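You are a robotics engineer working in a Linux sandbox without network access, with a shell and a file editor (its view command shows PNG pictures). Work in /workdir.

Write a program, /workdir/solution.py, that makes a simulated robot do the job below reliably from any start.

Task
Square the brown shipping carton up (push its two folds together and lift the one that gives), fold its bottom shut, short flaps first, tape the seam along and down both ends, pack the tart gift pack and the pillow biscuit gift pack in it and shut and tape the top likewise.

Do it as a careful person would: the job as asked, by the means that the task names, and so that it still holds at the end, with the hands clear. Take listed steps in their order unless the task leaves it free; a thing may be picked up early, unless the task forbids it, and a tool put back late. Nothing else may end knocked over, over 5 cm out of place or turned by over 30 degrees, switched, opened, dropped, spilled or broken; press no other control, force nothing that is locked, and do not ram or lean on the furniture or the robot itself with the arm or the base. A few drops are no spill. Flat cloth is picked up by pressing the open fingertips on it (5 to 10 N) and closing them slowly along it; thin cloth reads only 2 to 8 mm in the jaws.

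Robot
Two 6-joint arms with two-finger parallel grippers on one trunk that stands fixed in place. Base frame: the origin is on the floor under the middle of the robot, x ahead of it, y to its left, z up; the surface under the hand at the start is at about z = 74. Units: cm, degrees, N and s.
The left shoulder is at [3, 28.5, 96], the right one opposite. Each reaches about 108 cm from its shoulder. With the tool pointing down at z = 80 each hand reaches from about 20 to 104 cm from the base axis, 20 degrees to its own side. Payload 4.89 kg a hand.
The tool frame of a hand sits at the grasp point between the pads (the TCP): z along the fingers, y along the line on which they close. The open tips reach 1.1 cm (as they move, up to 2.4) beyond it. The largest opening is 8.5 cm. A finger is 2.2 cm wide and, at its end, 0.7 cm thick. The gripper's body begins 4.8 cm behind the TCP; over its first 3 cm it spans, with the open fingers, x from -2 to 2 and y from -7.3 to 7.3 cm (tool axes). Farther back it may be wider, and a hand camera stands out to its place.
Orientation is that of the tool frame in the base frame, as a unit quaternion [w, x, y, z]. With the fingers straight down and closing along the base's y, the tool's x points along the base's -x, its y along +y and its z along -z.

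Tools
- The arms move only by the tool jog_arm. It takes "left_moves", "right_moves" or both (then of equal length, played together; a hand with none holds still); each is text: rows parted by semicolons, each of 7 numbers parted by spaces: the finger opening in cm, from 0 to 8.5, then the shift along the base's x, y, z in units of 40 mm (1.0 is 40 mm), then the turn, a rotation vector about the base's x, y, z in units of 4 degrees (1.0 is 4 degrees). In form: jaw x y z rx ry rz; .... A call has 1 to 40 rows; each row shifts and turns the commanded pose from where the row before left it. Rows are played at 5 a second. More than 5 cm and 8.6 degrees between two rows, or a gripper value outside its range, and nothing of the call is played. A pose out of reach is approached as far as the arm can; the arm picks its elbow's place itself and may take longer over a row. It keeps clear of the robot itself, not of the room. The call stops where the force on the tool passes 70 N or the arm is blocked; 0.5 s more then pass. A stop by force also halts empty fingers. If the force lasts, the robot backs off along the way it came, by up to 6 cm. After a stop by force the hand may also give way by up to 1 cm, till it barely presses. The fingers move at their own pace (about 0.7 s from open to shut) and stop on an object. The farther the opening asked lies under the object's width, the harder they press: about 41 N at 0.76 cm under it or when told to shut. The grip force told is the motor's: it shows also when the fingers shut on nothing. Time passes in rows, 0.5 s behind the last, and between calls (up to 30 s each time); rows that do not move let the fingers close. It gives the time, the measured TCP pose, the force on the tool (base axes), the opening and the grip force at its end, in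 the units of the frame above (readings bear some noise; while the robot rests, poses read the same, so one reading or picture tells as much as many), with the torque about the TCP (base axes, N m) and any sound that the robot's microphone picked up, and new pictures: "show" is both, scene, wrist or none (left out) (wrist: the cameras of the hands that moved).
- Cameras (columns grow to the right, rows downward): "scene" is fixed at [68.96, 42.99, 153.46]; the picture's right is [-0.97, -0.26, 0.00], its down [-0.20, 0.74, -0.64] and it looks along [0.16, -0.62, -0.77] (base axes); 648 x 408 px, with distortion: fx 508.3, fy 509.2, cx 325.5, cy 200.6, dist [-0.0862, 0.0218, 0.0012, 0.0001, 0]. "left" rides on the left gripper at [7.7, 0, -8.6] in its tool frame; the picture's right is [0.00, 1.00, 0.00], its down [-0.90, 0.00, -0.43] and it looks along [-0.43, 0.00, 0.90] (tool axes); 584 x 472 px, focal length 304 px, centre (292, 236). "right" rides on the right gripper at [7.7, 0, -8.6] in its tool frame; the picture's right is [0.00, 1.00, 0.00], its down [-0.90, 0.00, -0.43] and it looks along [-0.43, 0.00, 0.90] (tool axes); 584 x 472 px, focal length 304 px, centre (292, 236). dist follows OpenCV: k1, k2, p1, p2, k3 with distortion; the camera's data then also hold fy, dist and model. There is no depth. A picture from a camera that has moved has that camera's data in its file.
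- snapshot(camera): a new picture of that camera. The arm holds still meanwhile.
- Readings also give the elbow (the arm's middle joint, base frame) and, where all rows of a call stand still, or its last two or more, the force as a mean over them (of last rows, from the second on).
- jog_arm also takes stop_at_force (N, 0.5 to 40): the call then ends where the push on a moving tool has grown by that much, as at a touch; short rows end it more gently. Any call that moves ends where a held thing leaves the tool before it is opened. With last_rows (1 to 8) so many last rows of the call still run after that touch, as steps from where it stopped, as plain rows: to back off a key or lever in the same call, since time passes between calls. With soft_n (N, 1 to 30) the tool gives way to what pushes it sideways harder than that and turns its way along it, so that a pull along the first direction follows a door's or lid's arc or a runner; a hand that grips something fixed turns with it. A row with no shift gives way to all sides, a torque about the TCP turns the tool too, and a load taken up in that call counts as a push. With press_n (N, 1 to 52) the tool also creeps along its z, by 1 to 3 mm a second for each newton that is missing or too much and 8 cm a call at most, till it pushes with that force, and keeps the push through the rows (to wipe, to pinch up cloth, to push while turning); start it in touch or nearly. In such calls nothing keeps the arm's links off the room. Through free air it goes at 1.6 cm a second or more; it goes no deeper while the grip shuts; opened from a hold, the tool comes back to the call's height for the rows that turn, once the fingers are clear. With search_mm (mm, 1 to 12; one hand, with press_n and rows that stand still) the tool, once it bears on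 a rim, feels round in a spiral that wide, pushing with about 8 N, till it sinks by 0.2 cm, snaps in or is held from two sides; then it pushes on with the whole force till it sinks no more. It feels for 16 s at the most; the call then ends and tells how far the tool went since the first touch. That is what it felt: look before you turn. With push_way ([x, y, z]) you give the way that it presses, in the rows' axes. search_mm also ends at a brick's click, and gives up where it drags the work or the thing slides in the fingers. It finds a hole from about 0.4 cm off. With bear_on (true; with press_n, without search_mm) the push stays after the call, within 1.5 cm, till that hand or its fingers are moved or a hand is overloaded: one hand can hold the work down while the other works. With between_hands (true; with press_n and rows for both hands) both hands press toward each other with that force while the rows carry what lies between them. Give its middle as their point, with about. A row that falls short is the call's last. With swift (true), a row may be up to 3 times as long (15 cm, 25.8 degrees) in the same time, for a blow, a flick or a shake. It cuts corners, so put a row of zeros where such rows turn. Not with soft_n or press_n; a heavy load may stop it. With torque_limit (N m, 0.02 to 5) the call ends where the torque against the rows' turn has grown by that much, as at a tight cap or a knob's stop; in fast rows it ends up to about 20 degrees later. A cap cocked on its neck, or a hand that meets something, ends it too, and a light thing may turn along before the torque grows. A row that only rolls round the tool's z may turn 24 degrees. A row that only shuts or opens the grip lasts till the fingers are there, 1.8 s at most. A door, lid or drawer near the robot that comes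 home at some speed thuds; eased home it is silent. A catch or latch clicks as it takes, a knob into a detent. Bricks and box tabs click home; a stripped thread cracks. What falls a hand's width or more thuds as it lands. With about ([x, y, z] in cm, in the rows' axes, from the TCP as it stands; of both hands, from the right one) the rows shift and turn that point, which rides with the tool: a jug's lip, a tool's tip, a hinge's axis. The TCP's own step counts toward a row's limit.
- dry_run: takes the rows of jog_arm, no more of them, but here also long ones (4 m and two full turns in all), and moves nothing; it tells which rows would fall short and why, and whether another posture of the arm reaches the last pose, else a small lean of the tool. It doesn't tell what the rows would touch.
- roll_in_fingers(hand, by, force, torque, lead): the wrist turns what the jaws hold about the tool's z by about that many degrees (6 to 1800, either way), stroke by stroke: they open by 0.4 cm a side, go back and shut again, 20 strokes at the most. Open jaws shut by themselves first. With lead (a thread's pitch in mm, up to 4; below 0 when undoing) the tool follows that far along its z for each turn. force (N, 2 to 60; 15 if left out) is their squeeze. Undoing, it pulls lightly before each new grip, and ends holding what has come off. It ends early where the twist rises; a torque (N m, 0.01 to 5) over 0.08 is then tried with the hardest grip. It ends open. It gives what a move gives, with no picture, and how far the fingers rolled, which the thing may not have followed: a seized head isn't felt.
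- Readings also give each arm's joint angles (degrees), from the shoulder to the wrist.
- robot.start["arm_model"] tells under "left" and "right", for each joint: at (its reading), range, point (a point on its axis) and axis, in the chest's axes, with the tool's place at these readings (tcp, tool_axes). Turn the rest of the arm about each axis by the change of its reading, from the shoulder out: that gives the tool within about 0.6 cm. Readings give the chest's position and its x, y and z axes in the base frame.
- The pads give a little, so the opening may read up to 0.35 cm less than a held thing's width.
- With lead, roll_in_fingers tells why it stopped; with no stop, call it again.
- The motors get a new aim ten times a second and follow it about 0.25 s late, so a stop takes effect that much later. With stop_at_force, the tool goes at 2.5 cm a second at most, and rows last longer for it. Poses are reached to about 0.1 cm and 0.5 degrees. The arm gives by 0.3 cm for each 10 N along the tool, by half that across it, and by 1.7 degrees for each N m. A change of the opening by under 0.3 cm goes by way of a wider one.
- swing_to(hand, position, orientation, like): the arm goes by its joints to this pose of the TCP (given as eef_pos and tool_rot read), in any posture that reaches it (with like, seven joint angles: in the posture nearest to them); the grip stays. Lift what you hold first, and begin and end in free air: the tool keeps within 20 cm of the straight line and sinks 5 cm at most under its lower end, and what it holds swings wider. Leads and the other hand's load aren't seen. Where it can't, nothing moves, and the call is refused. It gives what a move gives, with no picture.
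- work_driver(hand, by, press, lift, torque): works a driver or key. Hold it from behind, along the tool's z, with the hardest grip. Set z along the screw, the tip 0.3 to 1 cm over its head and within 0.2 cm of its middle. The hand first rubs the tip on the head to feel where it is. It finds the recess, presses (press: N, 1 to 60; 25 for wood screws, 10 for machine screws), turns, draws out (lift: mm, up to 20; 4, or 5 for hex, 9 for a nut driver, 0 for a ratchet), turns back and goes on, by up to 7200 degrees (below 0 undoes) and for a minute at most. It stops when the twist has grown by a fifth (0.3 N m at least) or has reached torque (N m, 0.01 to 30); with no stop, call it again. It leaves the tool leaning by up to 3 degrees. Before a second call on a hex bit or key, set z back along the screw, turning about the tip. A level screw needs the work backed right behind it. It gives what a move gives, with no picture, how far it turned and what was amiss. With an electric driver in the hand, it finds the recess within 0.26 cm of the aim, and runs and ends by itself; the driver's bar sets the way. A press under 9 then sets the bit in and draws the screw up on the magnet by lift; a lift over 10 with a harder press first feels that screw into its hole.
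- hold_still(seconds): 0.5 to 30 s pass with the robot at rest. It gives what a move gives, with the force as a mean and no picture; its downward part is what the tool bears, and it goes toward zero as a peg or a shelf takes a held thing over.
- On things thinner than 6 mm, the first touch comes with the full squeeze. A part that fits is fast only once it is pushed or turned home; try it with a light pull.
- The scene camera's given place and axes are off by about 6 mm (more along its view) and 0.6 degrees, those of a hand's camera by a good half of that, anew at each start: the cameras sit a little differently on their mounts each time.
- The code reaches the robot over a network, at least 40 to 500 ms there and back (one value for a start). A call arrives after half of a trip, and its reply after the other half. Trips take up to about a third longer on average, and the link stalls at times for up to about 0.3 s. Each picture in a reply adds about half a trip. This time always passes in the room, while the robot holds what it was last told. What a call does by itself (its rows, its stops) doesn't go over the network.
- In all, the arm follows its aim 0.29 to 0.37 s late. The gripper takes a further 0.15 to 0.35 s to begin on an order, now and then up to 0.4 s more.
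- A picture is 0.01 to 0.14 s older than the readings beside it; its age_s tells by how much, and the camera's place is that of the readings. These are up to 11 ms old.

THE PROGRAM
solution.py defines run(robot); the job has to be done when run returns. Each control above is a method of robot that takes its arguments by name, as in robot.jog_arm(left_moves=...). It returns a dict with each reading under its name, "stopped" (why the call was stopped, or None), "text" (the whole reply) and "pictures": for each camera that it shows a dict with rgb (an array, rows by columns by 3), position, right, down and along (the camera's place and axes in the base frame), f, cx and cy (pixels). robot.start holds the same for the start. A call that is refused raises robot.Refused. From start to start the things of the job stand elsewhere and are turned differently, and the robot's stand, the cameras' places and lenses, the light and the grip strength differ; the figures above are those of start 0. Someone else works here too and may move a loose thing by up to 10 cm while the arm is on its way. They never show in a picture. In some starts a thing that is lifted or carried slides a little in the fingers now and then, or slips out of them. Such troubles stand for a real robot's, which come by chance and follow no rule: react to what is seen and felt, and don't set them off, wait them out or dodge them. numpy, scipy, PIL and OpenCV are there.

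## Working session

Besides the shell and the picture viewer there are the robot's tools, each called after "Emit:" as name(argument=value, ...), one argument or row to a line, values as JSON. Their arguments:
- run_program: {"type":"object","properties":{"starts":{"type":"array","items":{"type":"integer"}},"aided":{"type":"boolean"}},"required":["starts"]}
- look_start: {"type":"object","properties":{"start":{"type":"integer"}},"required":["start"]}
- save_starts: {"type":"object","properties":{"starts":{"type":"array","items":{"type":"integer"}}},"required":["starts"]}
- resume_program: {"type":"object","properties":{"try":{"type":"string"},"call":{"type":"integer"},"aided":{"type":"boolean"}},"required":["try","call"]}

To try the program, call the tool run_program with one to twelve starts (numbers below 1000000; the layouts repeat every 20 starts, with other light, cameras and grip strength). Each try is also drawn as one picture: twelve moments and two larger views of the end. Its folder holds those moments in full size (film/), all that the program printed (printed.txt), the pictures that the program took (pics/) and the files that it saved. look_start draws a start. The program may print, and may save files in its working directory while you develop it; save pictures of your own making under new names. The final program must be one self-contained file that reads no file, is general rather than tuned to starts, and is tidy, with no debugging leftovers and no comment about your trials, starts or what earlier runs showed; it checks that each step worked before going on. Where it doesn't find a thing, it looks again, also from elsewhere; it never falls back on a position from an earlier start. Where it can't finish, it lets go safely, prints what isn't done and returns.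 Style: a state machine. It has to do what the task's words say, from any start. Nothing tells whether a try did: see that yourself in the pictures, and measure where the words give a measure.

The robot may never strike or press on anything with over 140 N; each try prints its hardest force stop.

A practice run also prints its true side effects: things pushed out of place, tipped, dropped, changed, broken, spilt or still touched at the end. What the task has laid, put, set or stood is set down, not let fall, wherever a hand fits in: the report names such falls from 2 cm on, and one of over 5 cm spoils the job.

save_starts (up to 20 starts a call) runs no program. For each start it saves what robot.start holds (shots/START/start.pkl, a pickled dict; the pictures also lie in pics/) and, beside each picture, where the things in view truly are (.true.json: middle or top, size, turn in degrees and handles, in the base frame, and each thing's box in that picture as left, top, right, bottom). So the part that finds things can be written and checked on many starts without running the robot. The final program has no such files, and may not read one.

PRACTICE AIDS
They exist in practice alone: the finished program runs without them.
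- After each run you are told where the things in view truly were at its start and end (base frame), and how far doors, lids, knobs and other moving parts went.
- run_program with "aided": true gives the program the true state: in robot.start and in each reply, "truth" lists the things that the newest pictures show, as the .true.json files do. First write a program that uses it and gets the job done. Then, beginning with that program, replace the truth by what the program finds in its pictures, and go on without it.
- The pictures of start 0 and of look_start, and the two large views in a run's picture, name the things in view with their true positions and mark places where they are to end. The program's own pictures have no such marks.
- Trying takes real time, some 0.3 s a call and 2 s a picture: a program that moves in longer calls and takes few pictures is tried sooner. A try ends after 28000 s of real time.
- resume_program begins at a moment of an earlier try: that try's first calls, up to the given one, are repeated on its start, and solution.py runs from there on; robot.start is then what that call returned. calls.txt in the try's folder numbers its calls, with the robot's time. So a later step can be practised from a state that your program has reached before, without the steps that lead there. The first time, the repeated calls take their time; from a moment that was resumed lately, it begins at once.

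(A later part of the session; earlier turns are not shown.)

```bash
cd /workdir && cat dev/src/30_carton.py dev/src/40_eyes.py dev/src/50_job.py
```

```text
# ---------------------------------------------------------------- the carton's shape

CORNERS = np.array(list(itertools.product((-1, 1), repeat=3)), float)


class Carton:
    """Four walls and eight flaps.

    The frame sits in the middle of the tube: x along the long walls, z toward the bottom end.
    angle is that between the walls (2 flat, 90 square). flaps[end][wall] is how far a flap is
    folded in; end 0 is the bottom, walls 0 and 1 are the short ones, 2 and 3 the long ones.
    """

    def __init__(self, pose, angle=90.0, flaps=None):
        self.pose = pose
        self.angle = angle
        self.flaps = np.zeros((2, 4)) if flaps is None else np.array(flaps, float)

    def wall(self, index):
        """A wall's frame in the middle of its board: x along it, y outward, z toward the bottom."""
        along = vec(cos(self.angle), sin(self.angle), 0) * SHORT / 2
        middle = (-X * LONG / 2, X * LONG / 2, -along, along)[index]
        yaw = (self.angle, self.angle + 180, 180, 0)[index]
        return self.pose @ shift(middle) @ turn(Z, yaw) @ shift(0, BOARD / 2, 0)

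    def boards(self):
        """The eight corners of each wall and flap, as an array of 12 x 8 x 3."""
        boards = []
        for index in range(4):
            frame = self.wall(index)
            width, hinge = (SHORT, SHORT_HINGE) if index < 2 else (LONG, LONG_HINGE)
            boards.append(place(frame, CORNERS * [width / 2, BOARD / 2, hinge]))
            for end, sign in enumerate((1, -1)):
                flap = frame @ shift(0, 0, sign * hinge) @ turn(X, sign * self.flaps[end, index])
                boards.append(place(flap @ shift(0, 0, sign * FLAP / 2), CORNERS * [width / 2 - 0.2, BOARD / 2, FLAP / 2]))
        return np.array(boards)

    def posed(self, pose):
        return Carton(pose, self.angle, self.flaps)

    def resting(self, gap=0.0):
        """The same carton, moved up or down till it is that far above the table."""
        return self.posed(shift(0, 0, TABLE + gap - self.boards()[..., 2].min()) @ self.pose)

    def footing(self):
        """A level frame in the middle of a standing carton, x along the seam and away from the robot."""
        return level(*self.pose[:3, 3], wrap(heading(self.pose), 180))


def lying(x, y, yaw, angle):
    """A carton that lies on a long wall; yaw is the direction of the fold that gives."""
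    return Carton(level(x, y, 0, yaw) @ turn(X, 90), angle).resting()


# ---------------------------------------------------------------- seeing

class Eyes:
    def __init__(self, robot):
        self.robot = robot

    def picture(self, camera):
        return self.robot.snapshot(camera=camera)["pictures"][camera]


# ---------------------------------------------------------------- the job

# The tape gun's frame: the origin in the roller, x along the handle toward the roller, y toward the roll.
GUN_GRIP = shift(-20.8, 3.1, 0) @ facing(X - Z, -X - Z)
GUN_UPRIGHT = facing(-Y, -Z)
PACKS = ("tart", "pillow")


def viewpoint(target, toward, degrees, distance):
    """The tool pose from which a hand's camera sees a point, clear of its own fingers."""
    orientation = lean(toward, degrees, toward)
    eye = vec(*target) - distance * place(orientation, [-sin(12), 0, cos(12)])
    return shift(eye) @ orientation @ shift(-7.7, 0, 8.6)


class Job:
    def __init__(self, robot):
        self.rig = Rig(robot)
        self.eyes = Eyes(robot)
        self.table = None       # near edge of the table, level with the tape gun
        self.gun = None
        self.carton = None
        self.packs = {}
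        self.end = 0            # the end of the carton that is being shut: 0 bottom, 1 top
        self.to_pack = list(PACKS)

    # ------------------------------------------------------------ looking

    def look_at_carton(self):
        guess = self.carton
        tall = guess.angle > 15
        target = guess.pose[:3, 3]
        goals = {"left": viewpoint(target, vec(-0.3, 1, 0), 35 if tall else 25, 44),
                 "right": viewpoint(target, vec(-1, -0.9, 0), 30 if tall else 20, 44)}
        self.rig.travel(goals, height=guess.boards()[..., 2].max() + 6, jaw=8.5)
        self.carton = self.eyes.carton([self.eyes.picture(h) for h in HANDS], guess)
        return self.carton

    def survey(self):
        goals = {"left": viewpoint((80, -2, TABLE), vec(-1, 0.7, 0), 22, 55),
                 "right": viewpoint((76, -36, TABLE), vec(-1, 0, 0), 15, 55)}
        self.rig.travel(goals, height=108, jaw=8.5)
        pictures = [self.eyes.picture(c) for c in (*HANDS, "scene")]
        self.table, self.gun, self.carton, self.packs = self.eyes.everything(pictures)
        return "lay out"

    # ------------------------------------------------------------ squaring the carton up

    def flat_frame(self):
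        return level(*self.carton.pose[:2, 3], TABLE, heading(self.carton.pose))

    def lay_out(self):
        """Slides the flat carton to where both folds are free, the one that gives to the right."""
        goal = vec(self.table[0] + 5, self.table[1] + 24.5, -90)
        for _ in range(6):
            self.look_at_carton()
            now = vec(*self.carton.pose[:2, 3], heading(self.carton.pose))
            way = goal - now
            way[2] = wrap(way[2])
            if np.all(np.abs(way) < [1.5, 0.9, 3]):
                return "open"
            way[2] = np.clip(way[2], -48, 48)
            self.slide(now, way)
        raise Trouble("the flat carton would not slide into place")

    def slide(self, now, way):
        rig = self.rig
        spots = {h: place(turn(Z, -now[2] - way[2] / 2), [-1.5, 7.5 * SIDE[h], 0]) for h in HANDS}
        leans = {"left": lean(vec(-0.75, 0.66, 0), 30, -X), "right": lean(vec(-0.5, -1, 0), 5, -X)}

        def hands(at, depth):
            frame = level(at[0], at[1], TABLE, at[2])
            return {h: tip(place(frame, spots[h]) + depth[h] * Z, leans[h], 0) for h in HANDS}

        above = hands(now, {"left": 2.7, "right": 2.4})
        rig.travel(above, height=TABLE + 14, jaw=0)
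        for hand in HANDS:
            if not rig.touch(hand, shift(0, 0, -2.6) @ above[hand]):
                raise Trouble("the flat carton was not felt under the fingers")
        zero = hands(now, dict.fromkeys(HANDS, 0))
        depth = {h: rig.aim[h][2, 3] - zero[h][2, 3] - 0.45 for h in HANDS}
        rig.go(**hands(now, depth), rest=2)
        rig.go(**each([hands(at, depth) for at in self.clear_slide(now, way)]), step=1.0, rest=2)
        rig.go(**raised(rig.aim, 6))
        self.carton = lying(*(now + way), self.carton.angle)

    def clear_slide(self, now, way):
        """The order of shifting and turning that keeps the flat carton farthest from the other things."""
        things = [(place(self.gun, [-10.2, 6.05, 0]), 5.8)] + [(place(self.gun, [x, 3.1, 0]), 1.7) for x in (-28, -22)]
        things += [(place(p, [x, 0, 0]), 2.8) for p in self.packs.values() for x in (-4, 0, 4)]
        parts = steps(0, 1, 0.125)
        ways = [[now + way * t for t in steps(0, 1, 0.05)]]
        for order in itertools.permutations(np.diag(way)):
            ways.append([now + sum(order[:i]) + order[i] * t for i in range(3) for t in parts])

        def crowding(poses):
            worst = 0.0
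            for x, y, yaw in poses:
                frame = inverse(level(x, y, 0, yaw))
                for point, radius in things:
                    gap = np.linalg.norm(np.maximum(np.abs(place(frame, point)[:2]) - [17.2, 12.2], 0))
                    worst = max(worst, radius - gap)
            return round(worst, 1)

        return min(ways, key=crowding)

    def open(self):
        """Pushes the two folds together and lifts the right one till the walls stand square."""
        rig = self.rig
        flat = self.flat_frame()
        across, jaw, fold = flat[:3, 0], 5.0, (LONG + SHORT) / 2

        def left(x, degrees=0.0):
            point = place(flat, [x, 0, 0.15 + 2 * FINGER * sin(degrees)])
            return tip(point, lean(-across, degrees, -across), jaw, x=-FINGER)

        def right(x, z=0.84):
            return tip(place(flat, [x, 0, z]), lean(across, 20, across), jaw, x=-FINGER)

        beside = {"left": left(-fold - 1.1), "right": right(fold + 1.3)}
        rig.travel(raised(beside, 7), height=TABLE + 16, jaw=jaw)
        rig.go(**raised(beside, 1.5), step=1.5)
        if rig.move(**beside, step=0.4, stop_at_force=4):
            raise Trouble("a finger met something beside the folds")
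        rig.go(left=left(-fold), step=0.5)
        if not rig.touch("right", right(fold - 2), force=5, step=0.15):
            raise Trouble("the folds were not felt")
        met = (place(rig.aim["right"], [-FINGER, 0, tip_reach(jaw)]) - flat[:3, 3]) @ across
        if abs(met - fold) > 0.7:
            raise Trouble("the folds were not where they were seen")
        rig.move(left=left(-fold), right=[right(met - 0.5), right(met - 0.6, 2.4), right(met - 1.2, 2.5)],
                 step=0.3, rest=3)

        carry = vec(max(69.0, self.table[0] + 5), self.table[1] + 24.5, TABLE) - flat[:3, 3]

        def pinch(angle, carried):
            degrees = np.interp(angle, [45, 80], [0, 26])
            height = 0.15 + 2 * FINGER * sin(degrees)
            out = BOARD * sin(angle) if height < 0.6 else (BOARD - (height - BOARD) * cos(angle)) / sin(angle)
            squeeze = np.interp(angle, [8, 25, 45, 90], [1.1, 0.7, 0.4, 0.25])
            x = met - SHORT * (1 - cos(angle)) - squeeze * cos(angle / 2)
            z = BOARD + SHORT * sin(angle) - 0.8 * squeeze * sin(angle / 2)
            return {"left": shift(carry * carried) @ left(-fold - out, degrees), "right": shift(carry * carried) @ right(x, z)}

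        rig.move(**each([pinch(a, 0) for a in steps(9, 24, 3)]), rest=2)
        if rig.force("left") @ across < -30:
            raise Trouble("the folds did not give")
        self.follow([pinch(a, 0) for a in steps(24, 45, 3)] + [pinch(45, t) for t in steps(0, 1, 0.1)])
        self.follow([pinch(a, 1) for a in steps(45, 90, 3)], rest=20)
        self.follow([pinch(a, 1) for a in steps(90, 45, 3)])
        rig.move(left=shift(Z - 1.5 * across) @ rig.aim["left"], right=shift(2.5 * across) @ rig.aim["right"],
                 jaw=jaw + 0.6, step=0.5)
        self.carton = lying(*place(shift(carry) @ flat, [-SHORT / 2 * (1 - cos(45)), 0, 0])[:2], heading(flat), 45)
        return "stand"

    def follow(self, poses, **options):
        """Takes both hands through poses, and goes on where open fingers merely lost touch."""
        for _ in range(4):
            stopped = self.rig.move(**each(poses), **options)
            if not stopped:
                return
            if "left the tool" not in stopped:
                break
            gaps = [sum(np.linalg.norm(p[h][:3, 3] - self.rig.aim[h][:3, 3]) for h in HANDS) for p in poses]
            poses = poses[int(np.argmin(gaps)):]
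        raise Trouble("a move was " + stopped.split(";")[0])

    @staticmethod
    def flap_grips(carton, bend=0.0):
        """The hands on the two short bottom flaps, bent toward the left wall's side by a part of 30 degrees."""
        grips = {}
        for hand, index, along, slant, most in (("left", 0, 1.0, 40, 30), ("right", 1, -2.0, 35, 25)):
            wall = carton.wall(index) @ turn(Z, -90 * SIDE[hand])
            grips[hand] = (wall @ shift(0, along, SHORT_HINGE) @ turn(Y, -most * bend) @ shift(0, 0, FLAP - 1.3)
                           @ facing(-Z * cos(slant) - Y * sin(slant), -Y))
        return grips

    def stand(self):
        """Takes the tube by its short bottom flaps, creases it square and stands it bottom up."""
        rig = self.rig
        carton = self.look_at_carton()
        if carton.angle < 15:
            raise Trouble("the carton is still flat")
        grips = self.flap_grips(carton)
        rig.travel({h: grips[h] @ shift(0, 0, -6) for h in HANDS}, height=TABLE + 24, jaw=4)
        rig.go(**grips, step=1.5)
        rig.grip(HANDS, 0)
        self.check_flap_grips()

        held = lying(carton.pose[0, 3], self.table[1] + 31, -90, 90).resting(2).pose
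        self.carry([Carton(blend(carton.pose, held, t), carton.angle + (90 - carton.angle) * t).resting(2 * t ** 0.5)
                    for t in steps(0, 1, 0.1)])
        self.carry([Carton(held, a) for a in steps(90, 136, 5)], rest=35)
        self.carry([Carton(held, a) for a in steps(136, 90, 5)])

        stood = Carton(level(*self.work_place(), 0, -20)).resting()
        parts = steps(0, 1, 0.05)
        rig.go(**each([self.flap_grips(Carton(blend(held, stood.pose, t)).resting(2 - t), t) for t in parts]))
        self.check_flap_grips()
        grips = self.flap_grips(stood, 1)
        rig.go(**grips, step=0.4)
        grips = self.flap_grips(stood, 0.5)
        rig.go(**grips, rest=2)
        rig.grip(["right"], 4)
        rig.go(right=[grips["right"] @ shift(0, 0, -5), shift(0, -12, 8) @ grips["right"] @ shift(0, 0, -5)])
        rig.go(left=self.flap_grips(stood)["left"], swing=4)
        rig.grip(["left"], 4)
        rig.go(left=rig.aim["left"] @ shift(0, 0, -8))
        self.carton = stood
        return "fold short"

    def work_place(self):
        return max(66.0, self.table[0] + 8), self.table[1] + 31.5

    def carry(self, cartons, rest=0):
        self.rig.go(**each([self.flap_grips(c) for c in cartons]), rest=rest)
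        self.check_flap_grips()

    def check_flap_grips(self):
        if not all(0.15 < self.rig.width(h) < 0.9 for h in HANDS):
            raise Trouble("a short flap is not in the fingers")

    # ------------------------------------------------------------ shutting an end

    def fold_short(self):
        """Folds both short flaps in, well beyond level, till they stay down."""
        rig = self.rig
        frame = self.look_at_carton().footing() @ shift(0, 0, SHORT_HINGE)

        def hands(angle):
            poses = {}
            for hand, sign, degrees in (("left", -1, 15), ("right", 1, 5)):
                point = vec(sign * (LONG / 2 - 5.3 * sin(angle) + BOARD * cos(angle)), 0, 5.3 * cos(angle) + BOARD * sin(angle))
                edge = FINGER * np.clip((angle - 90 - degrees) / 10, -1, 1)
                poses[hand] = frame @ tip(point, lean(sign * X, degrees, sign * X), 0, x=edge)
            return poses

        deepest = (145, 138)[self.end]
        rig.travel(hands(-22), height=frame[2, 3] + FLAP + 6, jaw=0)
        rig.go(**each([hands(a) for a in steps(-22, deepest, 6)]), rest=3)
        rig.wait(20)
        rig.go(**each([hands(a) for a in steps(deepest, 115, 8)]))
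        rig.go(**raised(rig.aim, 14))
        self.carton.flaps[self.end, :2] = 88
        return "fold long"

    def fold_long(self):
        """Folds both long flaps down; the left hand ends up holding them, astride the seam."""
        rig = self.rig
        frame = self.look_at_carton().footing() @ shift(0, 0, LONG_HINGE)

        def on_flap(sign, angle, radius, x=0.0):
            return vec(x, sign * ((SHORT + BOARD) / 2 - radius * sin(angle) + BOARD / 2 * cos(angle)),
                       radius * cos(angle) + BOARD / 2 * sin(angle))

        def left(angle, x=0.0, y=0.0):
            return frame @ tip(on_flap(1, angle, 6.0, x) + y * Y, lean(-X, 20, -X), 4, x=FINGER, y=-2.7)

        def right(angle):
            radius = np.interp(angle, [0, 55], [5.5, 4.3])
            return frame @ tip(on_flap(-1, angle, radius), lean(-Y, 35, -Y), 0, x=FINGER * np.clip((angle - 55) / 10, -1, 1))

        first = min(self.carton.flaps[self.end, 2:].min(), 0) - 14
        rig.travel({"left": left(first), "right": right(first)}, height=frame[2, 3] + FLAP + 6, jaw={"left": 4, "right": 0})
        angles = steps(first, 55, 5)
        rig.go(left=[left(a) for a in angles], right=[right(a) for a in angles], rest=2)
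        rig.go(right=[right(a) for a in steps(55, 93, 5)], rest=2)
        rig.go(left=[left(a, x=-6 * (a - 55) / 32) for a in steps(55, 87, 4)])
        rig.go(left=[left(87, -6, -3.6), left(95, -6, -3.6)], step=0.6, rest=3)
        rig.go(right=[shift(0, 0, 3) @ rig.aim["right"], shift(0, -8, 12) @ rig.aim["right"]], rest=2)
        self.carton.flaps[self.end] = 90
        return "take gun"

    # ------------------------------------------------------------ taping

    def take_gun(self):
        rig = self.rig
        middle = place(self.gun, [-14, 4, 0])
        rig.travel({"right": viewpoint(middle, vec(-1, 0.25, 0), 8, 36)}, height=rig.aim["right"][2, 3], jaw=7)
        self.gun = self.eyes.gun([self.eyes.picture("right")], self.gun)
        grip = self.gun_grip()
        rig.travel({"right": shift(0, 0, 7) @ grip})
        self.eyes.gun([self.eyes.picture("right")], self.gun)
        rig.go(right=grip, step=1.5)
        rig.grip(["right"], 0, rest=8)
        if not 1.8 < rig.width("right") < 2.9:
            raise Trouble("the tape gun's handle is not in the fingers")
        rig.go(right=[shift(0, 0, 3) @ grip, shift(-3, 6, 22) @ grip])
        return "tape"

    def gun_grip(self):
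        """The hand on the handle of the lying gun, swung a little away from the wall."""
        grip = self.gun @ GUN_GRIP
        return shift(grip[:3, 3]) @ turn(Z, -10) @ shift(-grip[:3, 3]) @ grip

    def tape(self):
        """Rolls one strip up the far end, along the seam and down the near end."""
        rig = self.rig
        frame = self.carton.footing() @ shift(0, 0, LONG_HINGE + BOARD / 2)
        end = LONG / 2 + BOARD
        error = np.zeros(3)     # where the roller really is in the gun's frame, learnt from the touches

        def gun(point, tilt):
            return frame @ shift(point) @ turn(Y, -tilt) @ GUN_UPRIGHT @ shift(-error)

        def pressing(x, z, slope, tilt, force):
            """The gun with its roller on a spot of the carton, aimed as deep as that force needs."""
            normal = vec(sin(slope), 0, cos(slope))
            pose = gun(vec(x, 0, z) + ROLLER * normal, tilt)
            push = pose[:3, :3].T @ frame[:3, :3] @ normal * force
            return pose @ shift(-push * [0.045, 0.13, 0]) @ GUN_GRIP

        def roll(spots, force):
            """Rolls through spots (x, z, slope, tilt) and corrects the aim by what is felt at the last."""
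            x, z, slope, tilt = spots[-1]
            normal = frame[:3, :3] @ vec(sin(slope), 0, cos(slope))
            for _ in range(6):
                rig.go(right=[pressing(*spot, force) for spot in spots], step=0.6, swing=3, rest=3)
                spots = spots[-1:]
                felt = (rig.force("right") - weight) @ normal
                pose = rig.pose("right") @ inverse(GUN_GRIP)
                gap = (place(pose, error) - place(frame, [x, 0, z])) @ normal - ROLLER
                print("roll", x, z, slope, tilt, "felt %.1f gap %.2f" % (felt, gap), error.round(2))
                error[:] += pose[:3, :3].T @ normal * (-gap if felt > 1.5 else 0.3 - gap)
                if felt > 1.5:
                    return
            raise Trouble("the roller does not meet the carton")

        rig.travel({"right": gun(vec(6, 0, 7), 0) @ GUN_GRIP}, height=rig.aim["right"][2, 3])
        rig.go(right=gun(vec(6, 0, 4), 0) @ GUN_GRIP, rest=4)
        self.eyes.roller(self.eyes.picture("left"), rig.pose("right") @ inverse(GUN_GRIP))
        rig.go(right=[gun(vec(end + 3, 0, z), 0) @ GUN_GRIP for z in (3.5, -TAPE_END)], step=1.5, rest=4)
        weight = rig.force("right")
        roll([(end, -TAPE_END, 90, 0)], 4)
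        roll([(end, -0.8, 90, 0)], 4)
        roll([(end, 0, 90, 0), (end, 0, 65, 0), (end, 0, 40, 0)], 4)
        roll([(end, 0, 20, 0), (end, 0, 0, 0), (end - 1.5, 0, 0, 0)], 6)
        roll([(2.5, 0, 0, 0)], 7)

        # The tape now holds the flaps: the left hand makes way and steadies the carton from the side.
        aside = frame @ tip(vec(-2, 5.3, 0), lean(Y, 35, Y), 4.6, x=FINGER)
        lifted = shift(0, 0, 2.5) @ rig.aim["left"]
        rig.go(left=[lifted, shift(frame[:3, :3] @ vec(-2, 7, 1)) @ lifted, shift(0, 0, 2) @ aside], jaw=4.6)
        rig.go(left=shift(0, 0, -0.55) @ aside, step=0.5, rest=2)

        for first, last in ((2.5, -1), (-1, -4), (-4, -7), (-7, 0.5 - end)):
            roll([(x, 0, 0, np.interp(-x, [1, 9], [0, 55])) for x in steps(first, last, 0.6)], 6)
        roll([(-end, 0, 0, 55), (-end, 0, -25, 55)], 4)
        roll([(-end, 0, -50, 55)], 4)
        roll([(-end, 0, -72, 55)], 3)
        roll([(-end, 0, -90, 55), (-end, -0.8, -90, 55)], 3)
        roll([(-end, -3, -90, 55)], 4)
        roll([(-end, -TAPE_END, -90, 55)], 4)
        rig.heard = ""
        rig.go(right=[pressing(-end, -TAPE_END, -90, 40, 4)], swing=3)
        rig.go(right=[gun(vec(-end - x, 0, z), 38) @ GUN_GRIP for x, z in ((4, -TAPE_END), (9, -2))], step=1.0)
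        rig.go(left=shift(0, 0, 4) @ rig.aim["left"], jaw=5.4, step=1.0)
        return "put gun back"

    def put_gun_back(self):
        rig = self.rig
        rig.travel({"left": viewpoint(self.carton.pose[:3, 3], vec(-0.3, 1, 0), 35, 44)})
        grip = self.gun_grip()
        rig.go(right=shift(0, -8, 4) @ rig.aim["right"])
        rig.travel({"right": shift(0, 0, 3) @ grip}, height=TABLE + 32)
        rig.touch("right", shift(0, 0, -1) @ grip, force=3)
        rig.grip(["right"], 7)
        rig.go(right=shift(0, 0, 10) @ rig.aim["right"], step=1.5)
        return "check seam"

    def check_seam(self):
        self.look_at_carton()
        return "turn over" if self.end == 0 else "finish"

    # ------------------------------------------------------------ turning over and packing

    def turn_over(self):
        """Clamps the long walls between the hands and rolls the carton over by a quarter."""
        rig = self.rig
        carton = self.carton
        axis = carton.pose[:3, 1] * np.sign(carton.pose[1, 1])
        yaw = np.degrees(np.arctan2(-axis[0], axis[1]))
        bottom = carton.pose[:3, 2]
        start = level(*(carton.pose[:3, 3] + bottom * (1.0 if bottom[2] > 0.7 else -2.0)), yaw)
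        inside = inverse(start) @ carton.pose

        def hands(frame, half):
            return {h: frame @ turn(Y, -57) @ tip(SIDE[h] * half * Y, lean(SIDE[h] * Y, degrees, SIDE[h] * Y), 6, x=-FINGER)
                    for h, degrees in zip(HANDS, (48, 30))}

        wall = SHORT / 2 + BOARD
        rig.travel(hands(start, wall + 2.5), height=carton.boards()[..., 2].max() + 5, jaw=6)
        rig.go(**hands(start, wall + 0.8), step=1.0)
        if not rig.move(**hands(start, wall - 1.0), step=0.2, stop_at_force=4):
            raise Trouble("the carton was not felt between the hands")
        half = np.mean([SIDE[h] * place(inverse(start) @ rig.aim[h], [-FINGER, 0, tip_reach(6)])[1] for h in HANDS])
        rig.go(**hands(start, half - 0.45), rest=3)
        print("clamp", half, rig.force("left"), rig.force("right"))

        goal = level(*self.work_place(), 0, -6) @ turn(Y, 90) @ inside
        way = [carton.posed(blend(carton.pose, goal, t)).resting(min(1, 10 * t)) for t in steps(0, 1, 0.05)]
        self.follow([hands(c.pose @ inverse(inside), half - 0.45) for c in way], rest=2)
        print("clamp", half, rig.force("left"), rig.force("right"))
        self.carton = way[-1].resting()
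        last = self.carton.pose @ inverse(inside)
        rig.move(**hands(last, half - 0.45), step=0.3, rest=2)
        rig.move(**hands(last, wall + 2.5), jaw=6.6, step=0.5)
        self.look_at_carton()
        if self.carton.pose[2, 2] > -0.7:
            return "turn over"
        self.end = 1
        return "spread"

    def spread(self):
        """Bends the long top flaps outward, to let the hand and its camera in."""
        rig = self.rig
        frame = self.carton.footing() @ shift(0, 0, LONG_HINGE)

        def hands(angle):
            point = vec(0, SHORT / 2 + 5.6 * sin(angle), 5.6 * cos(angle))
            return {h: frame @ tip(point * [1, SIDE[h], 1], lean(SIDE[h] * Y, degrees, SIDE[h] * Y), 0, x=FINGER)
                    for h, degrees in zip(HANDS, (20, 10))}

        rig.travel(hands(-16), height=frame[2, 3] + FLAP + 6, jaw=0)
        rig.go(**each([hands(a) for a in steps(-16, 55, 6)]), rest=10)
        rig.go(**each([hands(a) for a in steps(55, 10, 8)]))
        self.carton.flaps[1, 2:] = -27
        return "take pack"

    def pack_grip(self, pack):
        """The left hand's grip on a pack that leaves the most room to the joints and to the other things."""
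        obstacles = [self.carton.boards().reshape(-1, 3), self.carton.boards().mean(1)]
        obstacles += [place(self.packs[n], CORNERS * PACK / 2) for n in self.to_pack[1:]]
        obstacles = np.vstack(obstacles)
        hand = np.array([(0, 5.5, -5), (0, -5.5, -5), (8, 0, -10), (-4, 0, -10), (0, 0, -14), (0, 0, -20)], float)

        def grip(flip, yaw, tilt):
            return pack @ shift(0, 0, PACK[2] / 2 - 0.2) @ turn(Z, flip + yaw) @ turn(X, tilt) @ lean(-X, 12, X)

        def cost(choice):
            pose = grip(*choice)
            gap = np.linalg.norm(place(pose, hand)[:, None] - obstacles, axis=2).min()
            spare = self.rig.arms["left"].spare(shift(0, 0, 5) @ pose)
            return abs(choice[1]) + abs(choice[2]) + 20 * max(0, 4.5 - gap) + 5 * max(0, 10 - spare) + 500 * (spare < 0)

        return grip(*min(itertools.product((0, 180), (0, -12, 12), (0, -10, 10, -20, 20)), key=cost))

    def take_pack(self):
        rig = self.rig
        self.look_at_carton()
        name = self.to_pack[0]
        middle = self.packs[name][:3, 3]
        toward = unit((rig.arms["left"].points[0] - middle) * [1, 1, 0])
        rig.travel({"left": viewpoint(middle, toward, 22, 32)}, height=TABLE + 24)
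        self.packs[name] = self.eyes.pack([self.eyes.picture("left")], name, self.packs[name])
        grip = self.pack_grip(self.packs[name])
        rig.travel({"left": shift(0, 0, 7) @ grip}, height=TABLE + 20)
        self.eyes.pack([self.eyes.picture("left")], name, self.packs[name])
        rig.go(left=grip, step=1.0)
        rig.grip(["left"], 4.2, rest=8)
        rig.go(left=shift(0, 0, 5) @ grip, step=1.0, rest=2)
        print("pack", rig.width("left"), rig.force("left"), rig.now["left_grip_force"])
        if not 5.0 < rig.width("left") < 6.2:
            raise Trouble("the %s pack is not in the fingers" % name)
        return "put pack"

    def put_pack(self):
        rig = self.rig
        sign = 1 if len(self.to_pack) == 2 else -1
        frame = self.carton.footing()
        floor = TABLE + 2 * BOARD
        tilt = 15
        height = PACK[2] / 2 * cos(tilt) + PACK[1] / 2 * sin(tilt)
        pack = level(*place(frame, [sign * 4.3, 0, 0])[:2], floor + height, heading(frame)) @ turn(Y, -sign * tilt) @ turn(Z, -90)
        goal = pack @ shift(0, 0, PACK[2] / 2 - 0.2) @ lean(-X, 12, X)
        inward = -sign * frame[:3, 0]
        above = shift(16 * Z + 3 * inward) @ goal
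        rig.travel({"left": above}, height=TABLE + 25)
        self.eyes.pack([self.eyes.picture("left")], self.to_pack[0], None)
        rig.go(left=shift(0, 0, 5) @ goal, step=1.0)
        rig.touch("left", shift(0, 0, -1.5) @ goal, force=4)
        print("put", rig.aim["left"][2, 3] - goal[2, 3], rig.force("left"))
        rig.grip(["left"], 6.6)
        rig.go(left=[rig.aim["left"] @ shift(0, 0, -4), shift(0, 0, 3) @ above], step=1.0)
        self.packs[self.to_pack.pop(0)] = pack
        return "take pack" if self.to_pack else "fold short"

    def finish(self):
        return None


def run(robot):
    job = Job(robot)
    state = "survey"
    while state:
        state = getattr(job, state.replace(" ", "_"))()
```

```bash
cd /workdir; cat dev/t3.py dev/fake.py dev/aid.py dev/build.py
```

```text
"""kinematic dry run of the whole job on all layouts, perfect sight"""
from fake import *
import json,pickle
G=load(); globals().update({k:v for k,v in G.items() if not k.startswith('__')})
G['print']=lambda *a:None
def layout(n):
    T={}
    for c in('scene','left','right'):
        for t in json.load(open(f'/workdir/shots/{n}/pics/000_{c}.true.json'))['things']: T[t['name']]=t
    g=T['blue tape gun']; c=T['brown shipping carton']; m=place(level(*c['centre'],c['yaw']),[7,0,0])
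    return vec(g['centre'][0]-15.3,g['centre'][1]),level(*g['centre'],g['yaw'])@shift(13.95,-4.9,0),lying(m[0],m[1],c['yaw'],2),{k:level(*T[n]['centre'],T[n]['yaw']) for k,n in(('tart','tart gift pack'),('pillow','pillow biscuit gift pack'))}
class Blind:
    def __init__(s,L): s.L=L
    def picture(s,c): return None
    def everything(s,p): return s.L
    def carton(s,p,g): return g
    def gun(s,p,g): return g
    def pack(s,p,n,g): return g
    def __getattr__(s,n): return lambda *a,**k:None
class FRig(Rig):
    def move(s,left=None,right=None,**k):
        if 'stop_at_force' in k and s.state!='open-down':
            f={'open':.62,'turn over':.5,'lay out':.55,'put pack':.77,'put gun back':.75}.get(s.state,1)
            if s.state=='open' and left is not None: return super().move(left,right)
            super().move(*[None if w is None else blend(s.aim[h],w,f) for h,w in zip(HANDS,(left,right))]); return 'touch'
        return super().move(left,right,**k)
    def width(s,h): return {'stand':.35,'take gun':2.2,'tape':2.2,'take pack':5.5,'put pack':5.5}.get(getattr(s,'state',''),8.5)
    def force(s,h):
        return vec(0,0,0)
    def wait(s,t): pass
src=open('/workdir/dev/src/50_job.py').read().replace('felt > 1.5','True'); exec(src,G); Job=G['Job']
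for n in map(int,sys.argv[1:]) if sys.argv[1:] else range(20):
    L=layout(n); f=Fake(tuple(L[0].round(1).tolist())); f.start.update(arm_model=kin.M); f.start['chest position']=[0,0,96]
    j=Job(f); j.rig=FRig(f); j.eyes=Blind(L); st='survey'; print('layout',n)
    while st:
        j.rig.state=st
        try: nx=getattr(j,st.replace(' ','_'))()
        except Trouble as e: print('  ',st,'TROUBLE',e); break
        f.report(st+str(j.end)); st=nx
"""offline kinematic stand-in: reach, joint limits, gaps to wall/table/leaflet/other arm"""
import sys,glob; sys.path.insert(0,'/workdir/dev')
import kin
from kin import ARM,gap,boxgap,room
import numpy as np
from lib import R2q,Rot
def load(*files):
    G={}
    for f in sorted(glob.glob('/workdir/dev/src/*.py'))+['/workdir/dev/aid.py']+list(files): exec(compile(open(f).read(),f,'exec'),G)
    return G
STANDS=[(64,-54.5),(64,-44.5),(49,-39.5),(49,-54.5),(59,-39.5)]
class Fake:
    class Refused(Exception): pass
    def __init__(s,stand,q=None):
        s.x0,s.y0=stand; s.q=q or {h:ARM[h].q0.copy() for h in ARM}; s.jaw={h:8.5 for h in ARM}; s.aim={h:ARM[h].fk(s.q[h])[:2] for h in ARM}; s.reset(); s.start=s.read(); s.boxes={}; s.rows=0
    def reset(s): s.w={}
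    def low(s,k,v,extra=''):
        if k not in s.w or v<s.w[k][0]: s.w[k]=(v,extra)
    def read(s):
        r=dict(stopped=None,text='',t=0.)
        for h in ARM:
            p,R,_,_=ARM[h].fk(s.q[h]); r.update({h+'_eef_pos':p,h+'_tool_rot':R2q(R),h+'_gripper_width':s.jaw[h],h+'_wrist_force':[0,0,0],h+'_torque':[0,0,0],h+'_grip_force':0,h+'_joint angles':list(np.insert(s.q[h],2,0))})
        return r
    def jog_arm(s,left_moves=None,right_moves=None,**k):
        M={h:[np.array(l.split(),float) for l in m.split(';')] for h,m in(('left',left_moves),('right',right_moves)) if m}
        for i in range(len(next(iter(M.values())))):
            s.rows+=1
            for h in M:
                v=M[h][i]; p,R=s.aim[h]; s.aim[h]=(p+4*v[1:4],Rot.from_rotvec(np.radians(4*v[4:])).as_matrix()@R); s.jaw[h]=v[0]
                q,e=ARM[h].ik(*s.aim[h],s.q[h]); H=h[0].upper(); s.low(H+'jump',-np.abs(q-s.q[h]).max()); s.q[h]=q
                s.low(H+'err',-e); m=np.minimum(q-ARM[h].lim[:,0],ARM[h].lim[:,1]-q); m[2]=min(m[2]+10,99); s.low(H+'lim',m.min(),'j%d'%(m.argmin()+1)); s.low(H+'elbow',q[2]); s.low(H+'sing',abs(q[4]))
            if i%2==0 or i==len(M[h])-1: s.check()
        return s.read()
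    def check(s):
        B={h:ARM[h].balls(s.q[h],s.jaw[h]) for h in ARM}; g=gap(B['left'],B['right']); s.low('arms',g[0],'%d/%d'%g[1:])
        for h in ARM:
            for k,v in room(B[h],(s.x0+15.3,s.y0)).items(): s.low(h[0].upper()+k,v)
            for k,(c,R,half,parts) in s.boxes.items():
                v,n=boxgap(B[h][np.isin(B[h][:,4],parts)],c,R,half); s.low(h[0].upper()+k,v,'p%d'%n)
    def hold_still(s,**k): return s.read()
    def report(s,tag,always=False):
        lim=dict(jump=-25,err=-.15,lim=3,elbow=14,sing=10,wall=1,table=1,leaf=1)
        bad=['%s %.1f%s'%(k,v,e and '('+e+')') for k,(v,e) in s.w.items() if always or v<lim.get(k[1:],1.5 if k=='arms' else 1)]
        if bad: print('  ',tag+':',', '.join(bad))
        s.reset(); return bad
import pickle, sys
from PIL import Image
np.set_printoptions(precision=2, suppress=True, linewidth=200)
class Spy:
    """wraps robot: logs calls, collects truth"""
    def __init__(s,robot): s.r=robot; s.start=robot.start; s.Refused=robot.Refused; s.T={}; s.last=robot.start; s.n=0; s.verbose=True; s.take(robot.start)
    def take(s,r):
        for t in r.get('truth') or []: s.T[t['name'].replace('brown shipping carton','C')]=t
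        if 'left_eef_pos' in r: s.last=r
        return r
    def __getattr__(s,name):
        def f(**k):
            r=s.take(getattr(s.r,name)(**k)); s.n+=1
            if name in('jog_arm','swing_to'):
                known=('t:','left_','right_','chest','picture','stopped','left joints','right joints','stops so far','hardest press')
                ex=' | '.join(l for l in r['text'].split('\n') if l and not l.startswith(known))[:260]
                st=r['stopped'] or ''
                if 'changed by as much' in st: st='touch'
                if ex or (st and st!='touch'): print('  !%d'%s.n,st[:110],ex)
            return r
        return f
    def see(s,cams=('scene',),name=None):
        s.T={}
        for c in cams:
            r=s.snapshot(camera=c)
            if name: save(r['pictures'][c],name+('_'+c[0] if len(cams)>1 else ''),r.get('truth'))
        return s.T
    def state(s,tag='',cams=('scene',),name=None):
        T=s.see(cams,name); c=T.get('C')
        w=[t['now'] for k,t in T.items() if k in('C left wall','C right wall')]+[180-t['now'] for k,t in T.items() if k=='C back wall']
        fl=' '.join('%s=%.0f'%(k[2].upper()+k.split()[2][0],t['now']) for k,t in sorted(T.items()) if 'flap' in k and abs(t['now'])>.5)
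        K=s.K()
        print('#%d %s:'%(s.n,tag),'ang',w[:1],fl,'' if K is None else 'K %s x%s z%s'%(K[:3,3].round(1),K[:3,0].round(2),K[:3,2].round(2)))
    def K(s):
        """tube frame from whatever parts are seen: x to right wall, y to back wall, z to bottom"""
        T=s.T; w=[t['now'] for k,t in T.items() if k in('C left wall','C right wall')]+[180-t['now'] for k,t in T.items() if k=='C back wall']
        if not w: return None
        a=w[0]; d=vec(cos(a),sin(a),0); n=vec(-sin(a),cos(a),0)
        W={'front':(-7*d-.175*Y,5.05,Y),'back':(7*d+.175*Y,5.05,-Y),'left':(-10*X+.175*n,4.65,-n),'right':(10*X-.175*n,4.65,n)}
        P=[];Q=[]
        for k,(c,h,inw) in W.items():
            t=T.get('C' if k=='front' else 'C %s wall'%k)
            if t: P.append(c); Q.append(t['centre'])
            for e,g in(('bottom',1),('top',-1)):
                t=T.get('C %s %s flap'%(k,e))
                if t: P+= [c+g*h*Z, c+g*(h+3.6*cos(t['now']))*Z+3.6*sin(t['now'])*inw]; Q+=[t['pivot'],t['centre']]
        P=np.array(P);Q=np.array(Q)
        if len(P)<3 or np.linalg.svd(P-P.mean(0))[1][1]<1: return None
        R,_=Rotation.align_vectors(Q-Q.mean(0),P-P.mean(0)); K=np.eye(4); K[:3,:3]=R.as_matrix(); K[:3,3]=Q.mean(0)-K[:3,:3]@P.mean(0); s.ang=a
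        return K
    def feel(s,tag='',hs=HANDS):
        r=s.last
        print('#%d %s t=%.0f'%(s.n,tag,r['t']),*['%s p%s F%s T%s w%.2f'%(h[0].upper(),np.round(r[h+'_eef_pos'],1),np.array(r[h+'_wrist_force']),np.array(r[h+'_torque']),r[h+'_gripper_width']) for h in hs])
def save(p,name,truth=None):
    Image.fromarray(np.asarray(p['rgb']).astype('uint8')).save(name+'.png'); pickle.dump(dict(pic=p,truth=truth),open(name+'.pkl','wb'))
import sys,glob
src=''.join(open(f).read() for f in sorted(glob.glob('/workdir/dev/src/*.py')))
if len(sys.argv)>1: src+='\n\n'+open('/workdir/dev/aid.py').read()+'\n\n'+''.join(open(f).read()+'\n' for f in sys.argv[1:])
open('/workdir/solution.py','w').write(src)
```

```bash
cd /workdir/dev && sed -i "s/'open':.62/'open':.38/" t3.py && time python3 t3.py 0 5 11 2>&1 | head -80
```

```text
layout 0
   fold short0: arms 0.0(5/5)
   fold long0: arms -0.3(5/5)
   put pack1: Lerr -18.7, Lelbow 2.0
   fold short1: Lerr -16.7, Lelbow 2.0, arms -2.0(3/3)
   fold long1: arms -2.0(3/3)
layout 5
   fold short0: arms -0.6(3/3)
   fold long0: arms -0.6(3/3)
   take pack1: Lerr -1.0, Lelbow 2.0
   put pack1: Ljump -111.8, Lerr -78.8, Llim 0.0(j2), Lelbow 2.0, Ltable -0.7
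   fold short1: Lerr -78.8, Llim 0.0(j4)
   fold long1: Lerr -68.3, Llim 0.0(j4)
   tape1: Lerr -62.0, Llim 0.0(j4)
   put gun back1: Lerr -60.3, Llim 0.0(j4)
   check seam1: Lerr -60.3, Llim 0.0(j4)
layout 11
   stand0: Rtable 0.8
   fold short0: arms 0.0(5/5)
   fold long0: arms -0.3(5/5)
   take pack1: Lleaf -2.1
   fold short1: arms -0.7(3/3)
   fold long1: arms -0.7(3/3)
real	0m51.206s
user	0m51.239s
sys	0m0.137s
```

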